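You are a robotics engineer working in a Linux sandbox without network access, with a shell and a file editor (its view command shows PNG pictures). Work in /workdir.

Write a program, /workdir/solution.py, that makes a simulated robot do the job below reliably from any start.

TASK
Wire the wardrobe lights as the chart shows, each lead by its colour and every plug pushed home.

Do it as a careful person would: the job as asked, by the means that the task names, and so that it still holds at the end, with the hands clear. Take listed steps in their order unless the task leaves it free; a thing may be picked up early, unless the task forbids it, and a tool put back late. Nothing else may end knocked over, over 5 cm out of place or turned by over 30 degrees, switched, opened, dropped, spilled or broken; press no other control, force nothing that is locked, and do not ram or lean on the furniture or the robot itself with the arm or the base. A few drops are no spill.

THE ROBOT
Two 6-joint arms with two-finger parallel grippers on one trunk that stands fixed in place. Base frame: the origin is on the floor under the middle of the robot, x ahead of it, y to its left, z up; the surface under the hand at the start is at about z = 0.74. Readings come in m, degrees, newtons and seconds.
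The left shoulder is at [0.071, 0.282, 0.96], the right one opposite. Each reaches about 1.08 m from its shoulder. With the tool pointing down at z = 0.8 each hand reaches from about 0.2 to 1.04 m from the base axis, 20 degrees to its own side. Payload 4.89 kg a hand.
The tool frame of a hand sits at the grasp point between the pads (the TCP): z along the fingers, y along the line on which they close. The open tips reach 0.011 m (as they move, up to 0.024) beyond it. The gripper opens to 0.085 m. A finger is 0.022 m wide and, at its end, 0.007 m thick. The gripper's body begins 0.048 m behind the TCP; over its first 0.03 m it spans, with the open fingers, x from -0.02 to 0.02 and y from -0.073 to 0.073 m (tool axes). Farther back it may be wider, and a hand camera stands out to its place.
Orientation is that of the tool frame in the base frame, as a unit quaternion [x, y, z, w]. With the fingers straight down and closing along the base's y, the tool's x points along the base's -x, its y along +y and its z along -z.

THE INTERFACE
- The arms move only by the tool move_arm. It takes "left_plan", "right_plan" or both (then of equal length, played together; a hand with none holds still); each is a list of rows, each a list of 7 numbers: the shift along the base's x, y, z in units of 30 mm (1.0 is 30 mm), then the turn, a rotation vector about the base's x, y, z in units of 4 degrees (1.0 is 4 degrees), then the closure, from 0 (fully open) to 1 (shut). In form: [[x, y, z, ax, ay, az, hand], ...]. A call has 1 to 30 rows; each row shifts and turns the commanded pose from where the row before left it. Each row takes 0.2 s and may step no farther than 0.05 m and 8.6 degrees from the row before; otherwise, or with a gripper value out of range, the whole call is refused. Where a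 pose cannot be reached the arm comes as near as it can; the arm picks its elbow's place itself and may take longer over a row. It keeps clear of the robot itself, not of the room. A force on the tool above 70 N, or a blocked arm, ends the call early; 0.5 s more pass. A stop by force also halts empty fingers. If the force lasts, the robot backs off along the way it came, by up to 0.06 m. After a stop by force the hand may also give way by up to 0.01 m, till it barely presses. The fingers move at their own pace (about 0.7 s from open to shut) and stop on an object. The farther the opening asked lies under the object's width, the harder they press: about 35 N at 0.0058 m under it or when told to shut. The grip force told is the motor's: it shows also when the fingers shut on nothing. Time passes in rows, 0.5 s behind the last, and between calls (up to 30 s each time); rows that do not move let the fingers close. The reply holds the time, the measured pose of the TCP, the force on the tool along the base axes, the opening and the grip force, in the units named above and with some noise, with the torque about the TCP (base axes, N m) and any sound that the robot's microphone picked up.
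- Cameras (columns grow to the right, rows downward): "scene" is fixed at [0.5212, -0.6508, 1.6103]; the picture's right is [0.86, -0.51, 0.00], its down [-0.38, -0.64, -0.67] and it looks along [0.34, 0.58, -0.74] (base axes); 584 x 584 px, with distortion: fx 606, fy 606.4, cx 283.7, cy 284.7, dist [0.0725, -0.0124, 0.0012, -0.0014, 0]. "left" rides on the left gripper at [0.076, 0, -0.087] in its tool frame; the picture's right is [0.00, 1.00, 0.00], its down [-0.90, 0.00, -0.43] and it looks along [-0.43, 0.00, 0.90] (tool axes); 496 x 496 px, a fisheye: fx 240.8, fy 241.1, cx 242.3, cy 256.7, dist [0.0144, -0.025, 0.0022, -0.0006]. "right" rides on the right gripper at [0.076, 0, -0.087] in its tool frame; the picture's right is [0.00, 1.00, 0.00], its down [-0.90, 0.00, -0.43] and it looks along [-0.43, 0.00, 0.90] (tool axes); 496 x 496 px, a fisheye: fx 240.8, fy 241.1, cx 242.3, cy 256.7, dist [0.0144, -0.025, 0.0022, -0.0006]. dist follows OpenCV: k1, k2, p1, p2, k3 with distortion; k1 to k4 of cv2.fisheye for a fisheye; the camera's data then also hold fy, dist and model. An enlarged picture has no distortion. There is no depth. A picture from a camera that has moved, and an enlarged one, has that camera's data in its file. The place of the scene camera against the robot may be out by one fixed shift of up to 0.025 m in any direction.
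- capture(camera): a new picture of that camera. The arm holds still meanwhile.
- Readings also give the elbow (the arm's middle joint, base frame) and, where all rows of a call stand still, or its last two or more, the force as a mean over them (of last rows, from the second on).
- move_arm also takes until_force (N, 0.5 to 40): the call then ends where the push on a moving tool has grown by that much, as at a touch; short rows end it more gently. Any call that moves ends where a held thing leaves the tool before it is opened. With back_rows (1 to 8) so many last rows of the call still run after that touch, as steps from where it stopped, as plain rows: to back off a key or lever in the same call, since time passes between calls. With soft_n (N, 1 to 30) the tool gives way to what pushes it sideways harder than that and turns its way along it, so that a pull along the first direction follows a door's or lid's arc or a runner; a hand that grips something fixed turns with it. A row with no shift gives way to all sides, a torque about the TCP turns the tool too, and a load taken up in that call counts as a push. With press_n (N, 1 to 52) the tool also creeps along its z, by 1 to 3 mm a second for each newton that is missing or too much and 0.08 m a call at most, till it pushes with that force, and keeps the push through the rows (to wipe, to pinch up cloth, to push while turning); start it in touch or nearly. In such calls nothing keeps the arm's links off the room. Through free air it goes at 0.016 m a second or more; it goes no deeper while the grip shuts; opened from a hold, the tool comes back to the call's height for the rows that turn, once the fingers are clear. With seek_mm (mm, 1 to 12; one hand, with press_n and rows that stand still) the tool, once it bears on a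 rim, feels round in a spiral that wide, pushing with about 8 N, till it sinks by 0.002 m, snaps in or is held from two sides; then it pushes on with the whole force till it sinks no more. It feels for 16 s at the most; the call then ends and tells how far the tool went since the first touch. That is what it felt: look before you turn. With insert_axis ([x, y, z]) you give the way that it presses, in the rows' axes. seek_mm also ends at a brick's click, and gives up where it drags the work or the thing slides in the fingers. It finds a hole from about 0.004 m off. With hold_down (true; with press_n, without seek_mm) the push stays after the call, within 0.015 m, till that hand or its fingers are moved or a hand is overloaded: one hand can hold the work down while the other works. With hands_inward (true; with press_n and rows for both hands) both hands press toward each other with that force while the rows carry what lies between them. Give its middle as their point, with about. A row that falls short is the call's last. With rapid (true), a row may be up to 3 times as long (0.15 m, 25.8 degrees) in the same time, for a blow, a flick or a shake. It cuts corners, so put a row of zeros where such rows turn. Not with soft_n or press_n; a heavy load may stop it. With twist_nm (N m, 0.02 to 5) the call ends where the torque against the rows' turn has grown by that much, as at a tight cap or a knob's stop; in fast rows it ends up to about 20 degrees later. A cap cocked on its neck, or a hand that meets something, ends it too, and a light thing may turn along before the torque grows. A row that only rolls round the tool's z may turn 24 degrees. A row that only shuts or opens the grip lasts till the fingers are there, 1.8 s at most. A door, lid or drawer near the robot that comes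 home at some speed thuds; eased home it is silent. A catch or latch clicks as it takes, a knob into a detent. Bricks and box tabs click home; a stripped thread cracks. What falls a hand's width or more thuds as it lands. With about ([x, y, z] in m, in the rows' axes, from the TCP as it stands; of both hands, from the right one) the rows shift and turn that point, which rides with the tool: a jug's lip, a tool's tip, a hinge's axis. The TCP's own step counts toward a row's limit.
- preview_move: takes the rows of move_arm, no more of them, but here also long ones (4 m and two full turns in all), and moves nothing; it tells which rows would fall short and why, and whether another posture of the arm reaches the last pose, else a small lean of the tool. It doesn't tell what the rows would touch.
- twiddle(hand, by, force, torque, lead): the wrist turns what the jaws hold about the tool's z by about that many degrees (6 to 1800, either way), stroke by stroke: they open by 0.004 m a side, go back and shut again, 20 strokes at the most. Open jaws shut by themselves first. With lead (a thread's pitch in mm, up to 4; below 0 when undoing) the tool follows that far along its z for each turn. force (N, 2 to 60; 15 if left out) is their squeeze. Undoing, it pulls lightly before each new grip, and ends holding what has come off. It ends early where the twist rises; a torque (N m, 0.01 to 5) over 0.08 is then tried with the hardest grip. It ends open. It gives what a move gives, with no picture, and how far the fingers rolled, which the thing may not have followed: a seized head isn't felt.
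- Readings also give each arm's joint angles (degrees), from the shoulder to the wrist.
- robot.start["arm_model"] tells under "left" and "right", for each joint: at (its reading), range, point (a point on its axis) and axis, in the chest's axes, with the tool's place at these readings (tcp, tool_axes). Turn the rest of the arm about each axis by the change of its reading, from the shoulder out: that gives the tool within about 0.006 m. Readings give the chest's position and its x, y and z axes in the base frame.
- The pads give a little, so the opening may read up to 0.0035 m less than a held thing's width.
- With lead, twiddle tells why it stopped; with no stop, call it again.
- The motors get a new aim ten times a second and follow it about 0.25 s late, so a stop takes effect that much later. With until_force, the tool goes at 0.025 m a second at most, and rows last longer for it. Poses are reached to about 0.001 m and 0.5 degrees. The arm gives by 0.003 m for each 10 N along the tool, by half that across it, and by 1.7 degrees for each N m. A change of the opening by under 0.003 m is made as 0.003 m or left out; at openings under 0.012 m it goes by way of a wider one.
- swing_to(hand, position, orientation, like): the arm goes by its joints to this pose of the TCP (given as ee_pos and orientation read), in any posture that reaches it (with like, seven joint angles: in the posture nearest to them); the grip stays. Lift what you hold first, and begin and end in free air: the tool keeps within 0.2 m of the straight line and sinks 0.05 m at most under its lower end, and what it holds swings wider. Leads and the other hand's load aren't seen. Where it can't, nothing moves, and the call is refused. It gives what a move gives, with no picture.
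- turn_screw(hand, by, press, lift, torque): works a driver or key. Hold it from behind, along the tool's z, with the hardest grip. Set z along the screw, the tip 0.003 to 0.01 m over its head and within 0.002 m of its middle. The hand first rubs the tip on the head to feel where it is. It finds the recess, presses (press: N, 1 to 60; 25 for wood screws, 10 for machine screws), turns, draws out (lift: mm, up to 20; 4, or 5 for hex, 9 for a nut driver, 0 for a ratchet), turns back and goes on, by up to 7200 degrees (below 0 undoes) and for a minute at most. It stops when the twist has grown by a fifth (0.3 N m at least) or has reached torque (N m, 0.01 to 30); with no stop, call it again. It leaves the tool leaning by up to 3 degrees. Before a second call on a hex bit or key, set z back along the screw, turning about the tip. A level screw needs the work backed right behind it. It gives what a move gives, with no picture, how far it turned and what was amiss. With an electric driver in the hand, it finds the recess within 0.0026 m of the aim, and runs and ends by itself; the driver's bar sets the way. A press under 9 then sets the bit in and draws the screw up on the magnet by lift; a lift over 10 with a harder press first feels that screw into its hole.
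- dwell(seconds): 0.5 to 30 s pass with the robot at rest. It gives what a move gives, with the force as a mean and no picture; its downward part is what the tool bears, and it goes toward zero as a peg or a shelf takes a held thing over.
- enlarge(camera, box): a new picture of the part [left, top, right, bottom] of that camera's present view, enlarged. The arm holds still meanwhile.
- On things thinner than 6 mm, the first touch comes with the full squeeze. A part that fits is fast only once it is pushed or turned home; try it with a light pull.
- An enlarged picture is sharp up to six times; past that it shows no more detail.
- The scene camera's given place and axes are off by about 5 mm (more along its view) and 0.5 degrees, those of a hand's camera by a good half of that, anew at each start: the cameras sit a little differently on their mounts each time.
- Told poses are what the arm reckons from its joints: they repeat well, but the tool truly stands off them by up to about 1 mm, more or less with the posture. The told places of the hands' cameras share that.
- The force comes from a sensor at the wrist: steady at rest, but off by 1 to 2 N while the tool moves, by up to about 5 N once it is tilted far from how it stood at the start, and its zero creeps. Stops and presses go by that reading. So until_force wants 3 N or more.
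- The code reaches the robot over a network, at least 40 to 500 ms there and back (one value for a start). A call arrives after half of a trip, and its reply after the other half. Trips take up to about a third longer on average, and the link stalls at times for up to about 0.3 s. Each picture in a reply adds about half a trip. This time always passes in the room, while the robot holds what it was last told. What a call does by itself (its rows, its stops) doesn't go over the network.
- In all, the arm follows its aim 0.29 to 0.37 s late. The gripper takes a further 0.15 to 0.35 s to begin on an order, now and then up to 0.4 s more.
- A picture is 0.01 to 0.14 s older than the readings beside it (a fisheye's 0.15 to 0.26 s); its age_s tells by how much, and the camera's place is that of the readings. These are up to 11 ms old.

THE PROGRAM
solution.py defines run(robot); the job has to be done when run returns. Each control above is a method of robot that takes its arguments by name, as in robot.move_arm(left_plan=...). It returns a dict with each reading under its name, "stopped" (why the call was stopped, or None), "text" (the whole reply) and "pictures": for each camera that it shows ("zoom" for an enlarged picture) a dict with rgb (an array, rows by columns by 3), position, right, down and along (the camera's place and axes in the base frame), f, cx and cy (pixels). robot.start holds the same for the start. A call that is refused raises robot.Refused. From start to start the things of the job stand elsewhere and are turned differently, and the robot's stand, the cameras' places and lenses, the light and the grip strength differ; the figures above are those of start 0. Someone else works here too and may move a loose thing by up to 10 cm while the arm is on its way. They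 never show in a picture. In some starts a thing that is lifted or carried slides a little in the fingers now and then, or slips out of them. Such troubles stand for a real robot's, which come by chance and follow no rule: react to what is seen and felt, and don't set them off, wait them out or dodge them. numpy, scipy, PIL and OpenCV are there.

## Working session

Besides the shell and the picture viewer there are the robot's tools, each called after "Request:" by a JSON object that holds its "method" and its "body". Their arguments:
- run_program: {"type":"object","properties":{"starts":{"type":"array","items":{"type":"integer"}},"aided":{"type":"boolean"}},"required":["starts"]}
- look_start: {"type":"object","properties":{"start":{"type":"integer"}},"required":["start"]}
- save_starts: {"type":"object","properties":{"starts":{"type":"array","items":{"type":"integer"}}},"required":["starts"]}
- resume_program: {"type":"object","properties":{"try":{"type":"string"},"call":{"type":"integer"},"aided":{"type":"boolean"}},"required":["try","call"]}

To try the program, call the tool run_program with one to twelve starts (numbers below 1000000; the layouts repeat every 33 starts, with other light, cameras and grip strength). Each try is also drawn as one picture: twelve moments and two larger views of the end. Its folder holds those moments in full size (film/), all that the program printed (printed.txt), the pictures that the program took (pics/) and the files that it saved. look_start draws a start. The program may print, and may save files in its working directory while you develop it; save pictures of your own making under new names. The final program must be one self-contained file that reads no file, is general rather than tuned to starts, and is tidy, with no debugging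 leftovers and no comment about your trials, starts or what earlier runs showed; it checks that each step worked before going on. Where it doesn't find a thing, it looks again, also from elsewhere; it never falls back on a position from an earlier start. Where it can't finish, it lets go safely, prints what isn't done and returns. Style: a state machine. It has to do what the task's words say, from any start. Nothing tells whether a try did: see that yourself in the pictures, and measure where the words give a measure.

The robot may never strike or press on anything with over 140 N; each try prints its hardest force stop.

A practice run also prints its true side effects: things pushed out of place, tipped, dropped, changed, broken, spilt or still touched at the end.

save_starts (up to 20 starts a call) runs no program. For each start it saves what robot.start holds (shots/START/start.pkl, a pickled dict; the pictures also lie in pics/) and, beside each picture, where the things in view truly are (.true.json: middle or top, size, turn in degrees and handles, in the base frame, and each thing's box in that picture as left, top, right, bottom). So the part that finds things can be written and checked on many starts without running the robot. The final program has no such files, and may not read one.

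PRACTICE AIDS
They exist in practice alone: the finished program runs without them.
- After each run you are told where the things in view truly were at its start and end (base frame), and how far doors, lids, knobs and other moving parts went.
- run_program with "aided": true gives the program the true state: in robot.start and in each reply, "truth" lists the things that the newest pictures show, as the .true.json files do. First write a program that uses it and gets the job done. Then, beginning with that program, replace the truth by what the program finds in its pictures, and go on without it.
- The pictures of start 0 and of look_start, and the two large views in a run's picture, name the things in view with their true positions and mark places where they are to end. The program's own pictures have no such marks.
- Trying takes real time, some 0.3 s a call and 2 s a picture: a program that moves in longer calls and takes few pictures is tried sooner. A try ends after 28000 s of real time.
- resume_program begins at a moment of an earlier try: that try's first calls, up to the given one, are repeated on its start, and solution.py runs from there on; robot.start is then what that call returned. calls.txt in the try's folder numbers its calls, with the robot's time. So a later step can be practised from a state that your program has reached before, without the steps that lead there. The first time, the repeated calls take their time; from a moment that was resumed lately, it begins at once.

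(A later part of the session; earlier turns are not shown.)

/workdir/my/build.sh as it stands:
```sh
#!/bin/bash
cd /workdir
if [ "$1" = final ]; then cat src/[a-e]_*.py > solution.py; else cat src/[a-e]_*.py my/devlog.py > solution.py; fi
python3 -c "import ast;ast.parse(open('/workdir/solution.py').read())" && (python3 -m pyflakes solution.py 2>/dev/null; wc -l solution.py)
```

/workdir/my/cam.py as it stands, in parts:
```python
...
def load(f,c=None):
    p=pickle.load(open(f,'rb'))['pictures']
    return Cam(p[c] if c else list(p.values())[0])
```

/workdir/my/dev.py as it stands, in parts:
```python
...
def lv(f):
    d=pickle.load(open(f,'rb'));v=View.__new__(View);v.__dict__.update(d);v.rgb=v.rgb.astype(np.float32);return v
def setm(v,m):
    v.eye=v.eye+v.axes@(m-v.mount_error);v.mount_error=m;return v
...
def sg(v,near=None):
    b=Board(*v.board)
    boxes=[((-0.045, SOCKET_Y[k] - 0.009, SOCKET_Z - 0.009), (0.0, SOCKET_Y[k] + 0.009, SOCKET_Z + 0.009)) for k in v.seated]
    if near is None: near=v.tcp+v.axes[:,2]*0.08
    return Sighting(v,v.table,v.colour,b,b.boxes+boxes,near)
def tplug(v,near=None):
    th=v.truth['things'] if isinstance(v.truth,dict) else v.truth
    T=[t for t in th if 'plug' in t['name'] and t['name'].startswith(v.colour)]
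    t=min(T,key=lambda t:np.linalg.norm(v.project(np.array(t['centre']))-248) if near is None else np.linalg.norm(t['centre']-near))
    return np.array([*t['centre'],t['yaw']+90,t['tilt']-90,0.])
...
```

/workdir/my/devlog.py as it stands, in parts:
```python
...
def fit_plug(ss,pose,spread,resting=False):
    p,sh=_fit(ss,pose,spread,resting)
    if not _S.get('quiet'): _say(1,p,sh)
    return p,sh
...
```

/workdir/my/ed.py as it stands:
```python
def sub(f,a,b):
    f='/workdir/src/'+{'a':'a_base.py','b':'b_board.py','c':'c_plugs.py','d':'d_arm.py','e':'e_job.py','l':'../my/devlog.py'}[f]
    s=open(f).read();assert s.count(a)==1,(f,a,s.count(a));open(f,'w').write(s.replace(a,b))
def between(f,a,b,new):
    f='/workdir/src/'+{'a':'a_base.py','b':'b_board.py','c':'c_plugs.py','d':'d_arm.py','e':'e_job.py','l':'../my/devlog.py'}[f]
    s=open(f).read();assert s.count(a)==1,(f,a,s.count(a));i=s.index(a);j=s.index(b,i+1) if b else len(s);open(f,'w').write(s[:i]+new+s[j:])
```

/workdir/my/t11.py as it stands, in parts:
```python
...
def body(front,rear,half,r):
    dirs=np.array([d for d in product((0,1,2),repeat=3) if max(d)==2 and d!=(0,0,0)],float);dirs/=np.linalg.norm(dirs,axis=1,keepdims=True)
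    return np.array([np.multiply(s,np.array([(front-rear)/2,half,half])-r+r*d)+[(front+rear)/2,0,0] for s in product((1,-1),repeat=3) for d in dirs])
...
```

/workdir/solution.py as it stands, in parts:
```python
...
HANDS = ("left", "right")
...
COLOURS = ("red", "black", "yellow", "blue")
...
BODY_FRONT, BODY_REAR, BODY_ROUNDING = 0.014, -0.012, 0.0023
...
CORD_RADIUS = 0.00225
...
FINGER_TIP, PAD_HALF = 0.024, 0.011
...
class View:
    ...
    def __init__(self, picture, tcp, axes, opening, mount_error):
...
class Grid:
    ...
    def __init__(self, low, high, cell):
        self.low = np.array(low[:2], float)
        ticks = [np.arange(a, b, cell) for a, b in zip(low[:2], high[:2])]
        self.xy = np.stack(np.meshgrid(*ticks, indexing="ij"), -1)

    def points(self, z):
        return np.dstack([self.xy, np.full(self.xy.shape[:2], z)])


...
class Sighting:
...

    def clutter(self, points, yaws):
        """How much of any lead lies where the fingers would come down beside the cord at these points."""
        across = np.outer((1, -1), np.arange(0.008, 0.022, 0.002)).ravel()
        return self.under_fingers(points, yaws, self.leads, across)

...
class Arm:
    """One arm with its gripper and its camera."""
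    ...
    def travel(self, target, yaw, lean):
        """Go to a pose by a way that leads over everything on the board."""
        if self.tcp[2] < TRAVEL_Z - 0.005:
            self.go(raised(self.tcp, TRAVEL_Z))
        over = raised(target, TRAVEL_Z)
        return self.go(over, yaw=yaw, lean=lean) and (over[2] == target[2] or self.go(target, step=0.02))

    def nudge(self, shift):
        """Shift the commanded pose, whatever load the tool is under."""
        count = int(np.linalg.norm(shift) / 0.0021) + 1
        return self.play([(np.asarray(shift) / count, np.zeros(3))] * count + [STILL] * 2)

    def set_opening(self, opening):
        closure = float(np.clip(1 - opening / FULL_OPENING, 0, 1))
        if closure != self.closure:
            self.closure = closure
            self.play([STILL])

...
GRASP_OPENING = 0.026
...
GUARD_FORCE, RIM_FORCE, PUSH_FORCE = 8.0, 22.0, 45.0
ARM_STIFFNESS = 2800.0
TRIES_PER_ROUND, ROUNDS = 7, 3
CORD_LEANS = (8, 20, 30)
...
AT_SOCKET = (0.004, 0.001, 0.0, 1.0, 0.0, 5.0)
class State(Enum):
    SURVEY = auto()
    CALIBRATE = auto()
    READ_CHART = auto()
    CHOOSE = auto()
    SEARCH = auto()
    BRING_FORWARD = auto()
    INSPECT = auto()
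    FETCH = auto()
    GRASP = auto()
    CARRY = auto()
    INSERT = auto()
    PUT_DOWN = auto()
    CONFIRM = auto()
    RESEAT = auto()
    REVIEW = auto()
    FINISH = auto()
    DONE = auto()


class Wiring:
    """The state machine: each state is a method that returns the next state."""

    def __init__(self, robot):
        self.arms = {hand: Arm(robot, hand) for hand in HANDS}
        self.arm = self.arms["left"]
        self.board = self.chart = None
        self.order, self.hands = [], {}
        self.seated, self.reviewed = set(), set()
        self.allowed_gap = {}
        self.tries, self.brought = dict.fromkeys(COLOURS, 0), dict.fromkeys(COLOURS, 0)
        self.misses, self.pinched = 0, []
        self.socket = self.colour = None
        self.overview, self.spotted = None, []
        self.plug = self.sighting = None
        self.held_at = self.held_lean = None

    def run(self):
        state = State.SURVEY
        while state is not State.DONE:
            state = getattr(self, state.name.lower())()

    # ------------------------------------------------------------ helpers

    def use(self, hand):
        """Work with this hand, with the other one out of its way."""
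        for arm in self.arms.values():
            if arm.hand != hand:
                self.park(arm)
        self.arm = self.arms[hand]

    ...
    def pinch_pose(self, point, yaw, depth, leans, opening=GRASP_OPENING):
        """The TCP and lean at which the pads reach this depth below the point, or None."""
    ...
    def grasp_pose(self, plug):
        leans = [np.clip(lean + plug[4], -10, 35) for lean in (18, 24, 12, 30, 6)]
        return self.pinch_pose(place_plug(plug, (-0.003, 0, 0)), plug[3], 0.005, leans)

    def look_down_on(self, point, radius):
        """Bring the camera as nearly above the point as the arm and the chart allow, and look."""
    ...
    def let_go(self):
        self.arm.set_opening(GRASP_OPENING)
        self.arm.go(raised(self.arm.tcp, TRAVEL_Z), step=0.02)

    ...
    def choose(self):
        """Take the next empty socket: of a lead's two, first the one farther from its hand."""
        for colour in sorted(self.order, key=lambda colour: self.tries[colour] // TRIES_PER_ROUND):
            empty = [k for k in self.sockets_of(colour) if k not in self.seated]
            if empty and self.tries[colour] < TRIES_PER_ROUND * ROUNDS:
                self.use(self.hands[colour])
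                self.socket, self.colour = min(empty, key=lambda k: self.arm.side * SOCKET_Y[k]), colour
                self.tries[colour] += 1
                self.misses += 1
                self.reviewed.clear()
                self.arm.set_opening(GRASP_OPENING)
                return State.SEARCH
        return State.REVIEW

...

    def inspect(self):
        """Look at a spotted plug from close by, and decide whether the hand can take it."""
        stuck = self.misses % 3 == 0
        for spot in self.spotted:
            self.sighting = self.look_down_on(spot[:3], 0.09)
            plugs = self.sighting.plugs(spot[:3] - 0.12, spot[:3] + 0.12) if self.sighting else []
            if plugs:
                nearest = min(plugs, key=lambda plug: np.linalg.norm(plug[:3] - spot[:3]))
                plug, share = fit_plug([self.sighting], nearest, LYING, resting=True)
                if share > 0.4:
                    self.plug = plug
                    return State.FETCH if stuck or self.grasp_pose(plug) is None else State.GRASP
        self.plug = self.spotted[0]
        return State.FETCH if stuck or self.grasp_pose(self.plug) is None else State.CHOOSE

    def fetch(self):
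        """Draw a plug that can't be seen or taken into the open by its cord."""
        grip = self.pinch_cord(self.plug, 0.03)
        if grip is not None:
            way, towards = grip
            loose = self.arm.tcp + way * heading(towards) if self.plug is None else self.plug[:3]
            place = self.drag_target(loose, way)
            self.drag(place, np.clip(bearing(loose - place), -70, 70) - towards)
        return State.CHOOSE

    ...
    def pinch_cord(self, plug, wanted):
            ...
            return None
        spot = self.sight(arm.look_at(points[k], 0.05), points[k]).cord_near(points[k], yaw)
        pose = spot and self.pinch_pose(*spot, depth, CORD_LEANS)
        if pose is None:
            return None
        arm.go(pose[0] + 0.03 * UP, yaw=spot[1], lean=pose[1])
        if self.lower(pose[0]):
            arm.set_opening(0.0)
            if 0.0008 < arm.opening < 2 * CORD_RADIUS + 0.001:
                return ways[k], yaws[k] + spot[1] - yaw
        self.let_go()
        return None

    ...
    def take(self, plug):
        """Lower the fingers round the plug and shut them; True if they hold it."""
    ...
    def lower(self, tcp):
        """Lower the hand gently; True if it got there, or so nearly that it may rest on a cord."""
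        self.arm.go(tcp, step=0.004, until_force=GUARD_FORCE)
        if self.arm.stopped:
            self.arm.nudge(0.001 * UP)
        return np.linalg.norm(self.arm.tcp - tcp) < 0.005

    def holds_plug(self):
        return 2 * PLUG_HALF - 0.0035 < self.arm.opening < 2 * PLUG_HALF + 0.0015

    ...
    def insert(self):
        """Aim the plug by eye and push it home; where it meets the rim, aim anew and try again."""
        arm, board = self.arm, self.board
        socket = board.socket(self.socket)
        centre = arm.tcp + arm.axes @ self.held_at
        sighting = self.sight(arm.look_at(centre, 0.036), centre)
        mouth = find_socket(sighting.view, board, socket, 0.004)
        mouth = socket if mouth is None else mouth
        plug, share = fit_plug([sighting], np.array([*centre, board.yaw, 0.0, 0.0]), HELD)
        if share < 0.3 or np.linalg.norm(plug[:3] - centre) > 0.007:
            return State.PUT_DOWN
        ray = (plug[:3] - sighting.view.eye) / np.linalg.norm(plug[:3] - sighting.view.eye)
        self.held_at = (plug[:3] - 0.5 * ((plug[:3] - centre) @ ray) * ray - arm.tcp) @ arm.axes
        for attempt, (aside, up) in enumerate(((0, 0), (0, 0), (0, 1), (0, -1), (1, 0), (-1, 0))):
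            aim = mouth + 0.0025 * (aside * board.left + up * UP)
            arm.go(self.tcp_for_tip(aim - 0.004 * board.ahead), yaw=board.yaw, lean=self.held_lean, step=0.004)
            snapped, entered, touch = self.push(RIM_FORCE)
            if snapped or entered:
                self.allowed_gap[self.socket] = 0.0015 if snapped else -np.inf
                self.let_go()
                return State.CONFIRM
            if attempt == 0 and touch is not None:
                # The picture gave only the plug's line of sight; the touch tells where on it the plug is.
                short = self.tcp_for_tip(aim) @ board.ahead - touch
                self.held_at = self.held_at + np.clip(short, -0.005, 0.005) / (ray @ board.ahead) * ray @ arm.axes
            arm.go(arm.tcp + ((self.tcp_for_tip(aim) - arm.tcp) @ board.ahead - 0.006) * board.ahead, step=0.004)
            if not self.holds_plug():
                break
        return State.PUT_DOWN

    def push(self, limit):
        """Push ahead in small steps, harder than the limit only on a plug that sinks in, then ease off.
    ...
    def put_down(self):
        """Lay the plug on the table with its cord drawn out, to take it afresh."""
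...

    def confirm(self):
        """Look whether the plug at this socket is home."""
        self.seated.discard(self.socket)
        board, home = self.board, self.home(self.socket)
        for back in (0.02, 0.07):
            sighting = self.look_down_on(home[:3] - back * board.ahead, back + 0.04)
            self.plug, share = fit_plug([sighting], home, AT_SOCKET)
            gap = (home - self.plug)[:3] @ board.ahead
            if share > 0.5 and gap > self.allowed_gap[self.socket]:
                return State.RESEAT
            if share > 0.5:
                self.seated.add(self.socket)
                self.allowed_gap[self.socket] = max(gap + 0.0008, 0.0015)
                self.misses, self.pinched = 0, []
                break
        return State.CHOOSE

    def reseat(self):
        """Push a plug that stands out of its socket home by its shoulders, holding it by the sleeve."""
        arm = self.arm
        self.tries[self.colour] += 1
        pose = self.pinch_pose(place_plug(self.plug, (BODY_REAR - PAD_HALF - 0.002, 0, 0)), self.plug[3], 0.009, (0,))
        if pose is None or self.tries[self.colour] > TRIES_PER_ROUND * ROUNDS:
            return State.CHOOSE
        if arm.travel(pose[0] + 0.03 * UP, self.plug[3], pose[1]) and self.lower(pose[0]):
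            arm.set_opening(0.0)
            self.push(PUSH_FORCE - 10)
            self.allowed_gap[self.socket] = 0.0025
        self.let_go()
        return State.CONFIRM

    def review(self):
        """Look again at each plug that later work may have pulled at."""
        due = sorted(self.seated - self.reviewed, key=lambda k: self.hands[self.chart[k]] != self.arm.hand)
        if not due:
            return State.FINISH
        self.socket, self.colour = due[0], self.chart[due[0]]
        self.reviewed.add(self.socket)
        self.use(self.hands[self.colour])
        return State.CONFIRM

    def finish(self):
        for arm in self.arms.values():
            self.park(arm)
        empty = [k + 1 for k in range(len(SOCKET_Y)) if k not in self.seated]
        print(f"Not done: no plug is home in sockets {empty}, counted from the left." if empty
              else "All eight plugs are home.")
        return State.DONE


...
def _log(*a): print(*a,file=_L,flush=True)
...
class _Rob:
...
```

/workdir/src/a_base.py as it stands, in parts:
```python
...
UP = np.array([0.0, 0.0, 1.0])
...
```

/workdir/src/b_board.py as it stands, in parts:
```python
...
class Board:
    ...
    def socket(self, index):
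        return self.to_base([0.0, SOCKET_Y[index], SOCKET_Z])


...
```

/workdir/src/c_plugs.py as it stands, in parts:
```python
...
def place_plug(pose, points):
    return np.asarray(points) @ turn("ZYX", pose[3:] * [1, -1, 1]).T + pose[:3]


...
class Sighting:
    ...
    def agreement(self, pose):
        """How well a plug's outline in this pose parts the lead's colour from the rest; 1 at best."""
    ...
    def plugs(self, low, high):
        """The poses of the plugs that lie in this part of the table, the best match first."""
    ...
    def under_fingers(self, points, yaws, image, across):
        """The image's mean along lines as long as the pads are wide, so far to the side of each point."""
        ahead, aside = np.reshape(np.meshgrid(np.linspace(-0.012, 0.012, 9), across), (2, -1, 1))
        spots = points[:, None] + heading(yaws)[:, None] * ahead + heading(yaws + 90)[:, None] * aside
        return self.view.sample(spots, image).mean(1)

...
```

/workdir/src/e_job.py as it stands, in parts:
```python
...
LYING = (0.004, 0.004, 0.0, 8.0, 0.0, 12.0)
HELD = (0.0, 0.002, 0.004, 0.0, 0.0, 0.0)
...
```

View /workdir/my/v2.png

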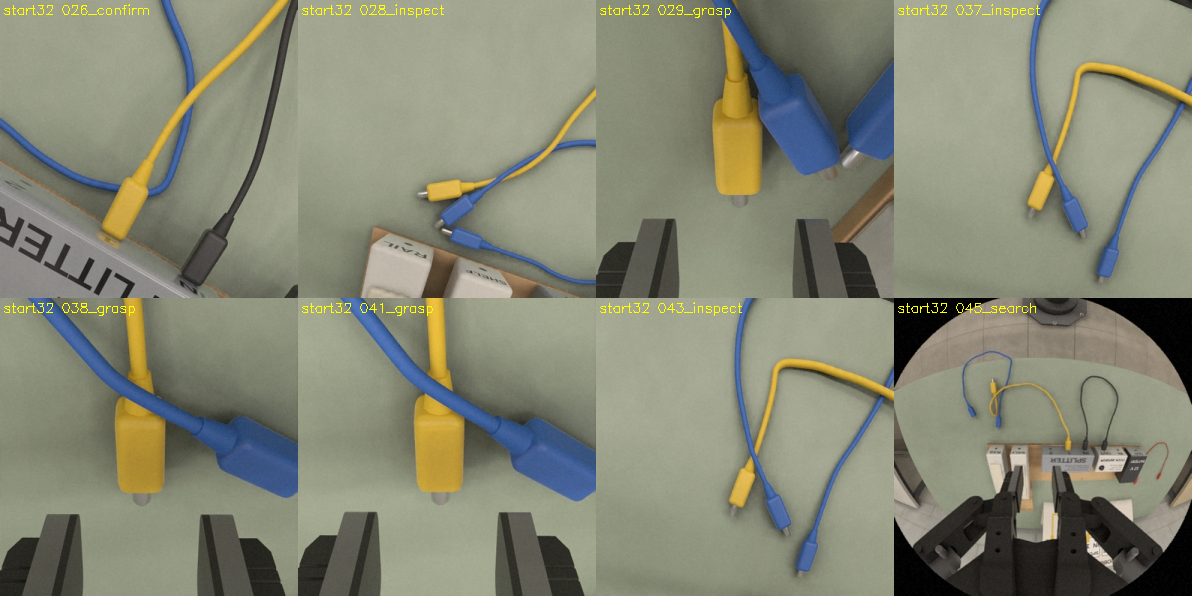

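```bash
cd /workdir && cat my/dev.py | head -50; cat my/t15.py; grep -h "INHAND" runs/01[01]_*/log.txt runs/009_*/log.txt | awk '{print $NF}' | sort -n | uniq -c | tr '\n' ' '; echo; grep -h "^    push" runs/01[01]_*/log.txt | grep -v '!' | grep -v " -1[5-7]\.[0-9]:" | cut -c1-200
```

```text
import pickle,glob,time,sys,os,json
import numpy as np
np.set_printoptions(precision=2,suppress=True,linewidth=170)
exec(''.join(open(f).read() for f in sorted(glob.glob('/workdir/src/[a-e]_*.py'))))
def lv(f):
    d=pickle.load(open(f,'rb'));v=View.__new__(View);v.__dict__.update(d);v.rgb=v.rgb.astype(np.float32);return v
def setm(v,m):
    v.eye=v.eye+v.axes@(m-v.mount_error);v.mount_error=m;return v
def bgr(im): return np.ascontiguousarray(np.clip(im,0,255).astype(np.uint8)[...,::-1])
def sheet(ims,c,out='/workdir/my/v.png'):
    H=max(i.shape[0] for i in ims);W=max(i.shape[1] for i in ims);o=[]
    for i in ims:
        a=np.zeros((H,W,3),np.uint8);a[:i.shape[0],:i.shape[1]]=i;o.append(a)
    while len(o)%c:o.append(o[0]*0)
    cv2.imwrite(out,np.vstack([np.hstack(o[i:i+c]) for i in range(0,len(o),c)]))
def sg(v,near=None):
    b=Board(*v.board)
    boxes=[((-0.045, SOCKET_Y[k] - 0.009, SOCKET_Z - 0.009), (0.0, SOCKET_Y[k] + 0.009, SOCKET_Z + 0.009)) for k in v.seated]
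    if near is None: near=v.tcp+v.axes[:,2]*0.08
    return Sighting(v,v.table,v.colour,b,b.boxes+boxes,near)
def tplug(v,near=None):
    th=v.truth['things'] if isinstance(v.truth,dict) else v.truth
    T=[t for t in th if 'plug' in t['name'] and t['name'].startswith(v.colour)]
    t=min(T,key=lambda t:np.linalg.norm(v.project(np.array(t['centre']))-248) if near is None else np.linalg.norm(t['centre']-near))
    return np.array([*t['centre'],t['yaw']+90,t['tilt']-90,0.])
def draw(v,poses,half=110,S=2,img=None):
    im=bgr(255*(v.rgb/255)**0.7 if img is None else np.dstack([img]*3)*255);im=cv2.resize(im,None,fx=S,fy=S,interpolation=cv2.INTER_CUBIC)
    for p,c in zip(poses,[(255,0,255),(255,255,255),(0,255,255)]):
        for u in v.project(place_plug(p,plug_outline(v,p)[0])): cv2.circle(im,tuple(((u+.5)*S-.5).round().astype(int)),1,c,-1)
    c=np.clip(v.project(poses[0][:3]),half,496-half).astype(int)*S
    return im[c[1]-half*S:c[1]+half*S,c[0]-half*S:c[0]+half*S]
exec(open('/workdir/my/dev.py').read())
from multiprocessing import Pool
def pairs(pat):
    out=[]
    for f in sorted(glob.glob(pat+'/v*_grasp.pkl')):
        n=int(f.split('/')[-1][1:4]);g=glob.glob(f.rsplit('/',1)[0]+f'/v{n-1:03d}_inspect.pkl')
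        if g: out.append((g[0],f))
    return out
def one(pr):
    a,b=map(lv,pr)
    if not b.truth: return None
    if int(pr[0][5:8])<10:
        for v in(a,b): setm(v,v.mount_error+[-0.0012,0,0.0005])
    t=tplug(b,b.tcp-0.06*UP);sa=sg(a,t[:3]);sb=sg(b,t[:3]);z0=0.74
    pl=sa.plugs(t[:3]-0.12,t[:3]+0.12)
    if not pl: return None
    g=min(pl,key=lambda p:np.linalg.norm(p[:3]-t[:3]));g,_=fit_plug([sa],g,(0.004, 0.004, 0.0, 8.0, 0.0, 12.0),True)
    t0=time.time();p,sh=settle_plug(sa,sb,g)
    return f"{pr[1][5:-10]:18s} {b.colour:6s} true {t[4]:4.0f} est {p[4]:5.1f} roll {p[5]:4.0f} err {np.round((p[:3]-t[:3])*1000,1)} over {(p[2]-z0-resting_height(p))*1000:.1f} {sh:.2f} {time.time()-t0:.1f}s",abs(p[4]-t[4]),t[4],sh,np.linalg.norm(p[:2]-t[:2])*1000,p[2]-t[2]
if __name__=='__main__':
    R=[r for r in Pool(os.cpu_count()).map(one,sum([pairs(p) for p in sys.argv[1:]],[])) if r]
    for r in R:
        if r[1]>3 or r[4]>2.5 or r[3]<0.6 or abs(r[5])>0.002: print(r[0])
    for k in(1,4,3): print(len(R),np.percentile([r[k] for r in R],[0,10,50,90,100]))
    for k in(5,): print(len(R),np.percentile([r[k]*1000 for r in R],[0,10,50,90,100]))
      1 60       1 65       1 67       4 87       4 88       1 89     163 90       5 91       9 92      16 93       6 94       1 95       3 96       1 97       2 98       1 102       1 108       1 115 
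    push True 7.9:6 8.0:12 9.5:13 9.5:20 9.5:26 10.0:31 11.0:33 15.7:26 15.8:31 16.1:34 16.2:40 16.2:47 16.2:-3 [ 3.  -1.2 -0.3]
    push False 9.1:7 9.1:14 9.4:20 9.4:23 9.4:1 [-1.3  2.2 -0.2]
    push False -13.2:7 -13.2:12 -13.2:19 -13.3:22 -13.2:28 -12.7:34 -12.6:41 -12.3:-3 [ 3.  -0.3 -0.2]
    push False -13.2:8 -13.3:13 -13.3:19 -13.2:25 -13.0:30 -12.7:34 -12.2:40 -12.0:44 -12.0:51 -11.9:-4 [ 3.5 -1.1  0. ]
    push False -2.7:2 -2.6:7 -2.1:12 -2.0:20 -1.9:23 -1.9:1 [-0.7 -0.2 -1. ]
    push False -14.8:6 -14.9:13 -14.9:19 -14.8:25 -14.8:30 -14.4:36 -14.3:-3 [ 2.7 -2.2 -0.2]
    push True -2.5:-0 -0.5:1 0.5:4 1.6:6 2.0:9 2.0:16 3.1:19 3.9:23 4.4:27 4.6:34 4.7:38 5.7:40 7.2:41 9.7:41 11.5:41 13.1:41 15.4:41 16.0:44 16.0:50 16.0:-4 [ 3.9  2.1 -4.9]
```

```bash
cd /workdir && cat > my/t20.py <<'E'
exec(open('/workdir/my/dev.py').read())
from multiprocessing import Pool
def one(f):
    v=lv(f)
    if not v.truth: return None
    if int(f[5:8])<10: setm(v,v.mount_error+[-0.0012,0,0.0005])
    c=v.tcp+v.axes@v.held[0];s=sg(v,c);t=tplug(v,c);b=s.board
    out=[]
    for pitch in(-24,-12,0,12,24):
        p,sh=fit_plug([s],np.array([*c,b.yaw,pitch,0.]),HELD)
        out.append((sh,s.agreement(p)))
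    p,sh=fit_plug([s],np.array([*c,b.yaw,0,0.]),(0.0,0.002,0.004,0,8.,6.))
    return f[5:-11],v.colour,t[4],np.array(out),p[4],sh
if __name__=='__main__':
    R=[r for r in Pool(os.cpu_count()).map(one,sorted(sum([glob.glob(p+'/v*_insert.pkl') for p in sys.argv[1:]],[]))) if r]
    for r in R:
        if abs(r[2])>4 or abs(r[4])>5 or r[3][2,0]<0.6: print(f"{r[0]:18s} {r[1]:6s} true {r[2]:4.0f} fit {r[4]:5.1f} {r[5]:.2f}",r[3][:,0],r[3][:,1])
    e=np.array([[r[2],r[4]] for r in R]);print(len(R),np.percentile(e[:,1]-e[:,0],[0,5,50,95,100]))
E
python3 my/t20.py 'runs/009_*' 'runs/01[01]_*'
```

```text
009_start16/v042   red    true   25 fit   4.4 0.64 [0.   0.34 0.58 0.58 0.91] [0.   0.06 0.36 0.51 1.  ]
009_start16/v048   red    true   18 fit   8.1 0.80 [0.4  0.5  0.29 0.93 0.54] [0.04 0.56 0.66 1.   1.  ]
009_start20/v025   black  true    6 fit  -1.4 1.00 [0.39 0.68 0.67 0.6  0.54] [0.26 0.67 0.79 0.96 0.7 ]
009_start20/v044   yellow true    0 fit  -1.8 0.77 [1.   0.54 0.6  0.48 0.47] [1.   0.66 1.   0.74 0.74]
009_start3/v013    black  true    0 fit  -5.7 1.00 [1.   0.61 0.77 1.   0.67] [1.   0.63 1.   1.   0.83]
009_start3/v052    red    true    0 fit   2.3 0.75 [1.   0.57 0.57 0.83 0.64] [1.   0.69 0.99 1.   0.81]
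009_start6/v063    blue   true    8 fit   1.8 0.79 [0.14 0.7  0.5  0.6  0.58] [0.   0.69 0.75 0.92 0.76]
009_start8/v017    yellow true    0 fit  -6.6 1.00 [1.   0.61 0.54 0.58 0.55] [1.   0.67 1.   0.73 0.78]
009_start8/v041    yellow true   -2 fit  -4.4 0.79 [1.   0.66 0.59 0.6  0.55] [1.   0.64 0.91 0.79 0.8 ]
009_start8/v071    blue   true    5 fit   0.0 0.90 [1.   0.68 0.67 0.6  0.58] [1.   0.79 0.97 0.94 0.69]
009_start8/v095    blue   true  -23 fit   0.5 0.38 [1.   0.61 0.37 0.42 0.43] [1.   0.67 0.62 0.73 0.77]
009_start8/v102    blue   true  -25 fit  -6.5 0.32 [1.   0.65 0.41 0.36 0.39] [1.   0.77 0.33 0.37 0.75]
009_start8/v113    blue   true  -30 fit   0.2 0.67 [1.   0.61 0.54 0.49 0.42] [1.   0.65 0.91 0.79 0.66]
010_start16/v045   red    true    2 fit   4.5 0.77 [0.91 0.63 0.5  0.75 0.52] [1.   0.81 0.78 0.88 0.78]
010_start20/v031   yellow true    6 fit   5.7 0.84 [1.   0.6  0.67 0.56 0.67] [1.   0.65 0.79 0.97 0.76]
010_start8/v039    blue   true    6 fit   1.6 0.67 [1.   0.68 0.61 0.58 0.55] [1.   0.79 0.8  0.9  0.71]
010_start8/v051    red    true    7 fit   2.7 0.62 [0.68 0.52 0.85 0.52 0.52] [0.79 0.69 1.   0.71 0.61]
011_start14/v031   black  true    3 fit   5.1 0.33 [0.67 0.42 0.22 0.25 0.29] [0.99 0.57 0.3  0.15 0.32]
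011_start20/v030   yellow true    8 fit   2.2 0.78 [1.   0.33 0.57 0.57 0.55] [1.   0.69 0.78 0.95 0.7 ]
011_start23/v025   blue   true   -2 fit  -5.8 1.00 [1.   0.59 0.57 0.51 0.39] [1.   0.61 1.   0.64 0.59]
011_start32/v025   yellow true    0 fit  -7.3 0.82 [0.9  0.55 0.6  0.41 0.43] [1.   0.65 0.75 0.7  0.58]
011_start32/v074   yellow true   12 fit   8.5 0.87 [0.63 0.61 0.41 0.73 0.54] [0.97 0.68 0.6  0.89 0.72]
221 [-20.63  -4.58  -0.5    1.95  30.16]
```

```bash
cd /workdir && cat > my/t21.py <<'E'
exec(open('/workdir/my/dev.py').read())
from multiprocessing import Pool
import re
def one(f):
    b=lv(f);n=int(f.split('/')[-1][1:4]);d=f.rsplit('/',1)[0]
    g=glob.glob(d+f'/v{n-1:03d}_inspect.pkl')
    if not b.truth or not g: return None
    a=lv(g[0]);t=tplug(b,b.tcp-0.06*UP);sa=sg(a,t[:3])
    pl=sa.plugs(t[:3]-0.12,t[:3]+0.12)
    if not pl: return None
    p=min(pl,key=lambda p:np.linalg.norm(p[:3]-t[:3]));p,_=fit_plug([sa],p,LYING,True)
    across=np.outer((1,-1),np.arange(0.011,0.021,0.002)).ravel()
    pt=place_plug(p,(-0.003,0,0))[None]
    c=sa.under_fingers(pt,p[3:4],sa.leads,across)[0]
    own=sa.under_fingers(pt,p[3:4],sa.image,across)[0]
    L=open(d+'/log.txt').read().split('\n');i=L.index(f'    view {n}')
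    nxt=[l.split()[0] for l in L[i:i+60] if l and not l.startswith(' ')][:3]
    stop=any('STOP' in l for l in L[i:i+4])
    return f"{f[5:-10]:18s} {b.colour:6s} clutter {c:.2f} own {own:.2f} {'STOP' if stop else '    '} {nxt}",c,nxt[-1]=='confirm' and not stop
if __name__=='__main__':
    R=[r for r in Pool(os.cpu_count()).map(one,sorted(sum([glob.glob(p+'/v*_grasp.pkl') for p in sys.argv[1:]],[]))) if r]
    for r in R:
        if r[1]>0.04 or not r[2]: print(r[0])
    print(len(R))
E
python3 my/t21.py 'runs/01[01]_*'
```

```text
010_start16/v037   red    clutter 0.05 own 0.03      ['carry', 'insert', 'confirm']
010_start20/v030   yellow clutter 0.22 own 0.00      ['carry', 'insert', 'confirm']
011_start14/v025   black  clutter 0.27 own 0.07      ['carry', 'insert', 'confirm']
011_start14/v030   black  clutter 0.03 own 0.01      ['carry', 'insert', 'put_down']
011_start2/v051    blue   clutter 0.19 own 0.00      ['carry', 'insert', 'confirm']
011_start20/v029   yellow clutter 0.26 own 0.00      ['carry', 'insert', 'confirm']
011_start22/v022   black  clutter 0.05 own 0.05      ['carry', 'insert', 'confirm']
011_start23/v024   blue   clutter 0.17 own 0.00      ['carry', 'insert', 'confirm']
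011_start32/v024   yellow clutter 0.16 own 0.00      ['carry', 'insert', 'confirm']
011_start32/v029   yellow clutter 0.48 own 0.00 STOP ['search', 'inspect', 'grasp']
011_start32/v032   yellow clutter 0.48 own 0.00 STOP ['search', 'inspect', 'fetch']
011_start32/v038   yellow clutter 0.34 own 0.00 STOP ['search', 'inspect', 'grasp']
011_start32/v041   yellow clutter 0.37 own 0.00 STOP ['search', 'inspect', 'fetch']
011_start32/v073   yellow clutter 0.31 own 0.06      ['carry', 'insert', 'confirm']
146
```

```bash
cd /workdir && cat > my/t22.py <<'E'
exec(open('/workdir/my/dev.py').read())
R=[]
for f in sorted(glob.glob(sys.argv[1]+'/v*_confirm.pkl')):
    v=lv(f)
    if not v.truth: continue
    b=Board(*v.board);t=tplug(v,b.socket(v.socket)-[0.014,0,0])
    face=min((0.71,0.76,0.81,0.86),key=lambda x:abs(x-b.origin[0]))
    R.append((f[5:-12],v.socket,round((face-t[0])*1000,2),round((t[2]-0.77)*1000,2),t[4]))
g=np.array([r[2] for r in R]);print(len(g),np.unique(g.round(1),return_counts=True))
for r in R:
    if r[2]>14.6 and 'start32' not in r[0]: print(r)
E
python3 my/t22.py 'runs/011_*' | head -30; grep -h STOP runs/0*/log.txt | sed 's/[0-9.-]\+//g' | cut -c1-110 | sort | uniq -c | sort -rn | head; grep -h TEXT runs/0*/log.txt | sed 's/[0-9.-]\+//g' | cut -c1-150 | sort | uniq -c | sort -rn | head
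```

```text
224 (array([14., 15., 18., 19.]), array([171,  40,   8,   5]))
('011_start1/v036', 1, np.float64(15.0), np.float64(-1.0), np.float64(3.0))
('011_start1/v053', 6, np.float64(15.0), np.float64(-1.0), np.float64(3.0))
('011_start1/v056', 6, np.float64(15.0), np.float64(-1.0), np.float64(3.0))
('011_start1/v059', 1, np.float64(15.0), np.float64(-1.0), np.float64(2.0))
('011_start13/v057', 1, np.float64(15.0), np.float64(-1.0), np.float64(3.0))
('011_start13/v064', 1, np.float64(15.0), np.float64(-1.0), np.float64(2.0))
('011_start14/v027', 3, np.float64(15.0), np.float64(1.0), np.float64(-2.0))
('011_start14/v068', 3, np.float64(15.0), np.float64(0.0), np.float64(0.0))
('011_start2/v057', 7, np.float64(15.0), np.float64(-1.0), np.float64(2.0))
('011_start20/v031', 7, np.float64(15.0), np.float64(-1.0), np.float64(4.0))
('011_start20/v060', 7, np.float64(15.0), np.float64(-1.0), np.float64(2.0))
('011_start22/v019', 7, np.float64(15.0), np.float64(-1.0), np.float64(3.0))
('011_start22/v044', 6, np.float64(15.0), np.float64(-1.0), np.float64(3.0))
('011_start22/v063', 6, np.float64(15.0), np.float64(-1.0), np.float64(3.0))
('011_start22/v064', 7, np.float64(15.0), np.float64(-1.0), np.float64(2.0))
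('011_start28/v024', 3, np.float64(15.0), np.float64(-1.0), np.float64(4.0))
('011_start28/v057', 3, np.float64(15.0), np.float64(-1.0), np.float64(2.0))
('011_start29/v031', 7, np.float64(15.0), np.float64(0.0), np.float64(1.0))
('011_start29/v032', 7, np.float64(15.0), np.float64(0.0), np.float64(1.0))
('011_start29/v033', 7, np.float64(15.0), np.float64(0.0), np.float64(1.0))
('011_start29/v034', 7, np.float64(15.0), np.float64(0.0), np.float64(1.0))
('011_start29/v035', 7, np.float64(15.0), np.float64(0.0), np.float64(1.0))
('011_start29/v036', 7, np.float64(15.0), np.float64(0.0), np.float64(1.0))
('011_start29/v037', 7, np.float64(15.0), np.float64(0.0), np.float64(1.0))
('011_start29/v038', 7, np.float64(15.0), np.float64(0.0), np.float64(1.0))
('011_start29/v039', 7, np.float64(15.0), np.float64(0.0), np.float64(1.0))
('011_start29/v040', 7, np.float64(15.0), np.float64(0.0), np.float64(1.0))
('011_start29/v041', 7, np.float64(15.0), np.float64(0.0), np.float64(1.0))
('011_start29/v042', 7, np.float64(15.0), np.float64(-1.0), np.float64(2.0))
      8     STOP stopped in row  (right hand): the force on the tool changed by as much as was asked; the  [, , ]
      5     STOP stopped in row  (left hand): the force on the tool changed by as much as was asked; the c [, , ]
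      3     STOP stopped in row  (left hand): the force on the tool changed by as much as was asked; the commanded pos
      1     STOP stopped in row  (right hand): the held thing left the tool; the commanded pose is now the [, , ]
      8     TEXT ['heard: snap']
```

```bash
cd /workdir && cat > /tmp/e1.py <<'E'
exec(open('my/ed.py').read())
sub('c','''    def clutter(self, points, yaws):
        """How much of any lead lies where the fingers would come down beside the cord at these points."""
        across = np.outer((1, -1), np.arange(0.008, 0.022, 0.002)).ravel()
''','''    def clutter(self, points, yaws, clear=0.008):
        """How much of any lead lies where the fingers would come down, at least so far aside of these points."""
        across = np.outer((1, -1), np.arange(clear, 0.0205, 0.002)).ravel()
''')
sub('e','''    RESEAT = auto()
''','''    RESEAT = auto()
    UNPLUG = auto()
''')
between('e','    def __init__(self, robot):','    # ------------------------------------------------------------ helpers','''    def __init__(self, robot):
        self.robot = robot
        self.arms = {hand: Arm(robot, hand) for hand in HANDS}
        self.arm = self.arms["left"]
        self.board = self.chart = None
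        self.order, self.hands, self.postponed = [], {}, set()
        self.tries, self.brought = dict.fromkeys(COLOURS, 0), dict.fromkeys(COLOURS, 0)
        self.seated, self.reseated, self.reviewed = set(), set(), set()
        self.allowed_gap = {}
        self.socket = self.colour = None
        self.misses, self.pinched = 0, []
        self.overview, self.spotted = None, []
        self.plug = self.sighting = None
        self.held_at = self.held_lean = None

    def run(self):
        state = State.SURVEY
        while state is not State.DONE:
            try:
                state = getattr(self, state.name.lower())()
            except self.robot.Refused as refusal:
                print(f"The robot refused an order in {state.name}: {refusal}")
                state = State.DONE if state is State.FINISH else State.FINISH

''')
sub('e','''            if empty and self.tries[colour] < TRIES_PER_ROUND * ROUNDS:
                self.use(self.hands[colour])
''','''            if empty and self.tries[colour] < MOST_TRIES:
                if colour != self.colour:
                    self.misses, self.pinched = 0, []
                self.use(self.hands[colour])
''')
sub('e','TRIES_PER_ROUND, ROUNDS = 7, 3','TRIES_PER_ROUND, MOST_TRIES = 8, 32')
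between('e','    def inspect(self):','    def fetch(self):','''    def inspect(self):
        """Look at a spotted plug from close by, and decide whether the hand can take it."""
        stuck = self.misses % 3 == 0
        for spot in self.spotted:
            self.sighting = self.look_down_on(spot[:3], 0.09)
            plugs = self.sighting.plugs(spot[:3] - 0.12, spot[:3] + 0.12) if self.sighting else []
            if plugs:
                nearest = min(plugs, key=lambda plug: np.linalg.norm(plug[:3] - spot[:3]))
                self.plug, share = fit_plug([self.sighting], nearest, LYING, resting=True)
                if share > 0.4:
                    break
        else:
            self.plug = self.spotted[0]
            return State.FETCH if stuck or self.grasp_pose(self.plug) is None else State.CHOOSE
        crowded = self.sighting.clutter(self.plug[None, :3], self.plug[3:4], 0.011)[0] > 0.28
        if crowded and self.colour not in self.postponed:
            self.postponed.add(self.colour)
            self.order.sort(key=lambda colour: colour == self.colour)
            return State.CHOOSE
        awkward = self.grasp_pose(self.plug) is None or (crowded and self.misses % 3 == 1)
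        return State.FETCH if stuck or awkward else State.GRASP

''')
sub('e','if 0.0008 < arm.opening < 2 * CORD_RADIUS + 0.001:','if 0.0008 < arm.opening < 2 * CORD_RADIUS:')
sub('e','self.allowed_gap[self.socket] = 0.0015 if snapped else -np.inf\n','self.allowed_gap[self.socket] = 0.002 if snapped else -np.inf\n                self.reseated.discard(self.socket)\n')
between('e','    def confirm(self):','    def review(self):','''    def confirm(self):
        """Look whether the plug at this socket is home; one that is not gets a second push, then comes out."""
        self.seated.discard(self.socket)
        board, home = self.board, self.home(self.socket)
        for back in (0.02, 0.07):
            sighting = self.look_down_on(home[:3] - back * board.ahead, back + 0.04)
            self.plug, share = fit_plug([sighting], home, AT_SOCKET) if sighting else (None, 0.0)
            if share > 0.5:
                break
        else:
            return State.CHOOSE
        gap = (home - self.plug)[:3] @ board.ahead
        if gap <= self.allowed_gap[self.socket]:
            self.seated.add(self.socket)
            self.reseated.discard(self.socket)
            self.allowed_gap[self.socket] = max(gap + 0.001, 0.002)
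            self.misses, self.pinched = 0, []
            return State.CHOOSE
        self.tries[self.colour] += 1
        if self.tries[self.colour] > MOST_TRIES:
            return State.CHOOSE
        return State.UNPLUG if self.socket in self.reseated else State.RESEAT

    def reseat(self):
        """Push a plug that stands out of its socket home by its shoulders, holding it by the sleeve."""
        arm = self.arm
        self.reseated.add(self.socket)
        pose = self.pinch_pose(place_plug(self.plug, (BODY_REAR - PAD_HALF - 0.002, 0, 0)), self.plug[3], 0.009, (0,))
        if pose and arm.travel(pose[0] + 0.03 * UP, self.plug[3], pose[1]) and self.lower(pose[0]):
            arm.set_opening(0.0)
            latched = self.push(PUSH_FORCE - 10)[0] or self.allowed_gap[self.socket] > 0
            self.allowed_gap[self.socket] = 0.0035 if latched else 0.0015
        self.let_go()
        return State.CONFIRM

    def unplug(self):
        """Draw a plug that has jammed out of its socket by its body."""
        arm = self.arm
        self.reseated.discard(self.socket)
        pose = self.grasp_pose(self.plug)
        if pose and arm.travel(pose[0] + 0.04 * UP, self.plug[3], pose[1]) and self.take(self.plug):
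            unloaded = arm.force
            arm.nudge(-0.022 * self.board.ahead)
            if np.linalg.norm(arm.force - unloaded) < GUARD_FORCE:
                return State.PUT_DOWN
        self.let_go()
        return State.CONFIRM

''')
sub('e','''    def finish(self):
        for arm in self.arms.values():
''','''    def finish(self):
        """Let go, take both hands clear and tell how the job stands."""
        if self.holds_plug():
            self.put_down()
        for arm in self.arms.values():
            arm.set_opening(GRASP_OPENING)
''')
E
python3 /tmp/e1.py && my/build.sh && grep -n "ROUNDS" solution.py; cat my/f.py
```

```text
1446 solution.py
# compact log: f.py run [all]
import sys,re,glob
for d in sorted(glob.glob('/workdir/runs/'+sys.argv[1])):
    L=open(d+'/log.txt').read().splitlines();rows=[];cur=None
    for l in L:
        w=l.split()
        if not l.startswith(' '):
            if w[0] in('search','review','finish','survey','real'):
                cur=[f"{w[0][:3]} {' '.join(w[1:5])}"];rows.append(cur)
            else: cur.append('|'+w[0][:7])
        elif w[0]=='view': cur.append('v'+w[1])
        elif w[0]=='spotted': cur.append(re.sub(r'array\(|\)|\.\d*|(?<=\[) +','',re.sub(' +',' ',l[12:])).replace(', ',','))
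        elif w[0]=='STOP': cur.append('STOP' if 'as was asked' in l else 'STOP:'+l[25:80])
        elif w[0]=='pinch': cur.append('pinch'+re.sub(r'\.\d(?= |\])','',re.sub(' +',' ',l[9:])))
        elif w[0]=='push': cur.append('P'+w[1][0]+('!' if '!' in l else ''))
        elif w[0]=='w' and not 0.0125<float(w[1])<0.0135: cur.append('w='+w[1])
        elif w[0]=='TEXT': cur.append(l[8:90])
    print('==',d.split('/')[-1],rows[-1][0]);clean=0
    for r in rows:
        t=' '.join(r);core=[x for x in r[1:] if x[0] not in 'v[']
        if len(sys.argv)<3 and (core==['|inspect','|grasp','|carry','|insert','PT!','|confirm'] or core==['|confirm'] or t[:3] in('fin','rea') or core in([],['|calibra','|read_ch'])): clean+=t[:3]=='sea';continue
        print(' ',t[:330])
    print('  clean',clean)
```

```bash
cd /workdir && grep -n "board" runs/011_start32/log.txt | head -2; sed -n '386,392p' runs/011_start32/calls.txt | cut -c1-150; python3 - <<'E'
import pickle,numpy as np
d=pickle.load(open('/workdir/runs/011_start32/v075_confirm.pkl','rb'))
s=pickle.load(open('/workdir/shots/32/start.pkl','rb'))
p=s['pictures']['right']
hook=f'''
_r3=run
def run(robot):
    class R(_Rob): pass
    r=_Rob(robot);st=dict(robot.start);r.start=st
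    st['arm_model']={ {h:{'point':np.array(s['arm_model'][h]['point']).tolist()} for h in('left','right')} !r}
    st['chest position']={list(map(float,s['chest position']))!r}
    lens=dict(f={float(p['f'])},cx={float(p['cx'])},cy={float(p['cy'])},rgb=np.zeros((496,496,3)))
    st['pictures']=dict(left=lens,right=lens)
    j=Wiring(r);_S['job']=j;j.board=Board(np.array({d['board'][0].tolist()}),{float(d['board'][1])})
    j.chart='red red black black yellow blue blue yellow'.split();j.order=['yellow'];j.hands=dict(yellow='right',blue='right',red='left',black='left')
    j.arm=j.arms['right'];j.arm.mount_error=np.array({d['mount_error'].tolist()});j.arm.table=np.array({d['table'].tolist()});j.arm.closure=1-0.026/0.085
    j.seated=set(range(7));j.socket=7;j.colour='yellow';j.allowed_gap={{k:0.003 for k in range(7)}};j.allowed_gap[7]=-np.inf
    state=State.CONFIRM
    while state not in(State.DONE,State.REVIEW): state=getattr(j,state.name.lower())()
    _log('real',0,j.seated)
'''
open('/workdir/solution.py','a').write(hook)
E
```

```text
11:    board [760.3   2.1 739.7] -0.27 [array([-6.4,  2.4,  1.8]), array([-0.9,  1.9,  0.8])] ['black', 'yellow', 'blue', 'red']
386 754.0 s move_arm
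387 755.7 s move_arm
388 757.7 s move_arm
389 759.6 s move_arm
390 759.6 s enlarge
391 761.5 s move_arm
392 763.0 s move_arm
```

Request:
{"method": "resume_program", "body": {"try": "011_start32", "call": 388, "aided": true}}

```text
start 32: the program crashed; ended at 769 s after 7 calls; force stops 0; side effects: light yellow lead b is still touched; light yellow lead is still touched; picture: runs/012_start32/film.png
truly, at the start (base frame, m): red lead middle [0.805, 0.359, 0.743]; red plug middle [0.908, 0.44, 0.746], turned -85.0 degrees; red plug middle [0.922, 0.297, 0.746], turned -85.0 degrees; black lead middle [0.555, 0.308, 0.742]; black plug middle [0.64, 0.409, 0.746], turned -73.0 degrees; black plug middle [0.681, 0.271, 0.746], turned -73.0 degrees; yellow lead middle [0.787, -0.366, 0.743]; yellow plug middle [0.911, -0.312, 0.746], turned -99.0 degrees; yellow plug middle [0.881, -0.452, 0.746], turned -98.0 degrees; blue lead middle [0.777, -0.335, 0.744]; blue plug middle [0.89, -0.269, 0.746], turned -93.0 degrees; blue plug middle [0.884, -0.413, 0.746], turned -94.0 degrees
truly, at the end (base frame, m): red lead middle [0.635, 0.167, 0.754]; red plug middle [0.746, 0.205, 0.77], turned -90.0 degrees; red plug middle [0.746, 0.135, 0.77], turned -90.0 degrees; black lead middle [0.636, 0.056, 0.754]; black plug middle [0.746, 0.085, 0.77], turned -90.0 degrees; black plug middle [0.746, 0.027, 0.77], turned -90.0 degrees; yellow lead middle [0.678, -0.146, 0.762]; yellow plug middle [0.745, -0.02, 0.77], turned -90.0 degrees; yellow plug middle [0.742, -0.215, 0.767], turned -38.0 degrees; blue lead middle [0.639, -0.089, 0.752]; blue plug middle [0.746, -0.067, 0.77], turned -90.0 degrees; blue plug middle [0.745, -0.15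, 0.77], turned -90.0 degrees
Traceback (most recent call last):
  File "solution.py", line 1461, in run
    while state not in(State.DONE,State.REVIEW): state=getattr(j,state.name.lower())()
                                                       ~~~~~~~~~~~~~~~~~~~~~~~~~~~~~^^
  File "solution.py", line 1396, in g
    r=f(self)
  File "solution.py", line 1312, in reseat
    latched = self.push(PUSH_FORCE - 10)[0] or self.allowed_gap[self.socket] > 0
              ~~~~~~~~~^^^^^^^^^^^^^^^^^
  File "solution.py", line 1438, in _p2
    _S['trace']=[];_S['f0']=self.arm.force;r=_push(self,*a);_log('    push',r[0] or r[1],' '.join(_S['trace']),self.arm.force-_S['f0']);_S['trace']=None;return r
                                             ~~~~~^^^^^^^^^
  File "solution.py", line 1254, in push
    moved = arm.nudge(0.002 * ahead)
  File "solution.py", line 1430, in _n2
    tip=j.board.to_board(self.tcp+self.axes@j.held_at)[0]+PLUG_TIP
                                  ~~~~~~~~~^~~~~~~~~~
ValueError: matmul: Input operand 1 does not have enough dimensions (has 0, gufunc core with signature (n?,k),(k,m?)->(n?,m?) requires 1)
```

```bash
cd /workdir && sed -i "s/^    state=State.CONFIRM$/    j.held_at=np.zeros(3);state=State.CONFIRM/" solution.py && tail -16 solution.py > my/hook32.py && tail -4 solution.py
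```

```text
    j.seated=set(range(7));j.socket=7;j.colour='yellow';j.allowed_gap={k:0.003 for k in range(7)};j.allowed_gap[7]=-np.inf
    j.held_at=np.zeros(3);state=State.CONFIRM
    while state not in(State.DONE,State.REVIEW): state=getattr(j,state.name.lower())()
    _log('real',0,j.seated)
```

Request:
{"method": "resume_program", "body": {"try": "011_start32", "call": 388, "aided": true}}

```text
start 32: the program ran to its end; ended at 966 s after 127 calls; force stops 0; side effects: none; picture: runs/013_start32/film.png
truly, at the start (base frame, m): red lead middle [0.805, 0.359, 0.743]; red plug middle [0.908, 0.44, 0.746], turned -85.0 degrees; red plug middle [0.922, 0.297, 0.746], turned -85.0 degrees; black lead middle [0.555, 0.308, 0.742]; black plug middle [0.64, 0.409, 0.746], turned -73.0 degrees; black plug middle [0.681, 0.271, 0.746], turned -73.0 degrees; yellow lead middle [0.787, -0.366, 0.743]; yellow plug middle [0.911, -0.312, 0.746], turned -99.0 degrees; yellow plug middle [0.881, -0.452, 0.746], turned -98.0 degrees; blue lead middle [0.777, -0.335, 0.744]; blue plug middle [0.89, -0.269, 0.746], turned -93.0 degrees; blue plug middle [0.884, -0.413, 0.746], turned -94.0 degrees
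truly, at the end (base frame, m): red lead middle [0.635, 0.167, 0.754]; red plug middle [0.746, 0.205, 0.77], turned -90.0 degrees; red plug middle [0.746, 0.135, 0.77], turned -90.0 degrees; black lead middle [0.636, 0.056, 0.754]; black plug middle [0.746, 0.085, 0.77], turned -90.0 degrees; black plug middle [0.746, 0.027, 0.77], turned -90.0 degrees; yellow lead middle [0.675, -0.149, 0.766]; yellow plug middle [0.745, -0.021, 0.77], turned -88.0 degrees; yellow plug middle [0.746, -0.215, 0.77], turned -90.0 degrees; blue lead middle [0.667, -0.148, 0.761]; blue plug middle [0.746, -0.067, 0.77], turned -90.0 degrees; blue plug middle [0.745, -0.15, 0.77], turned -89.0 degrees
```

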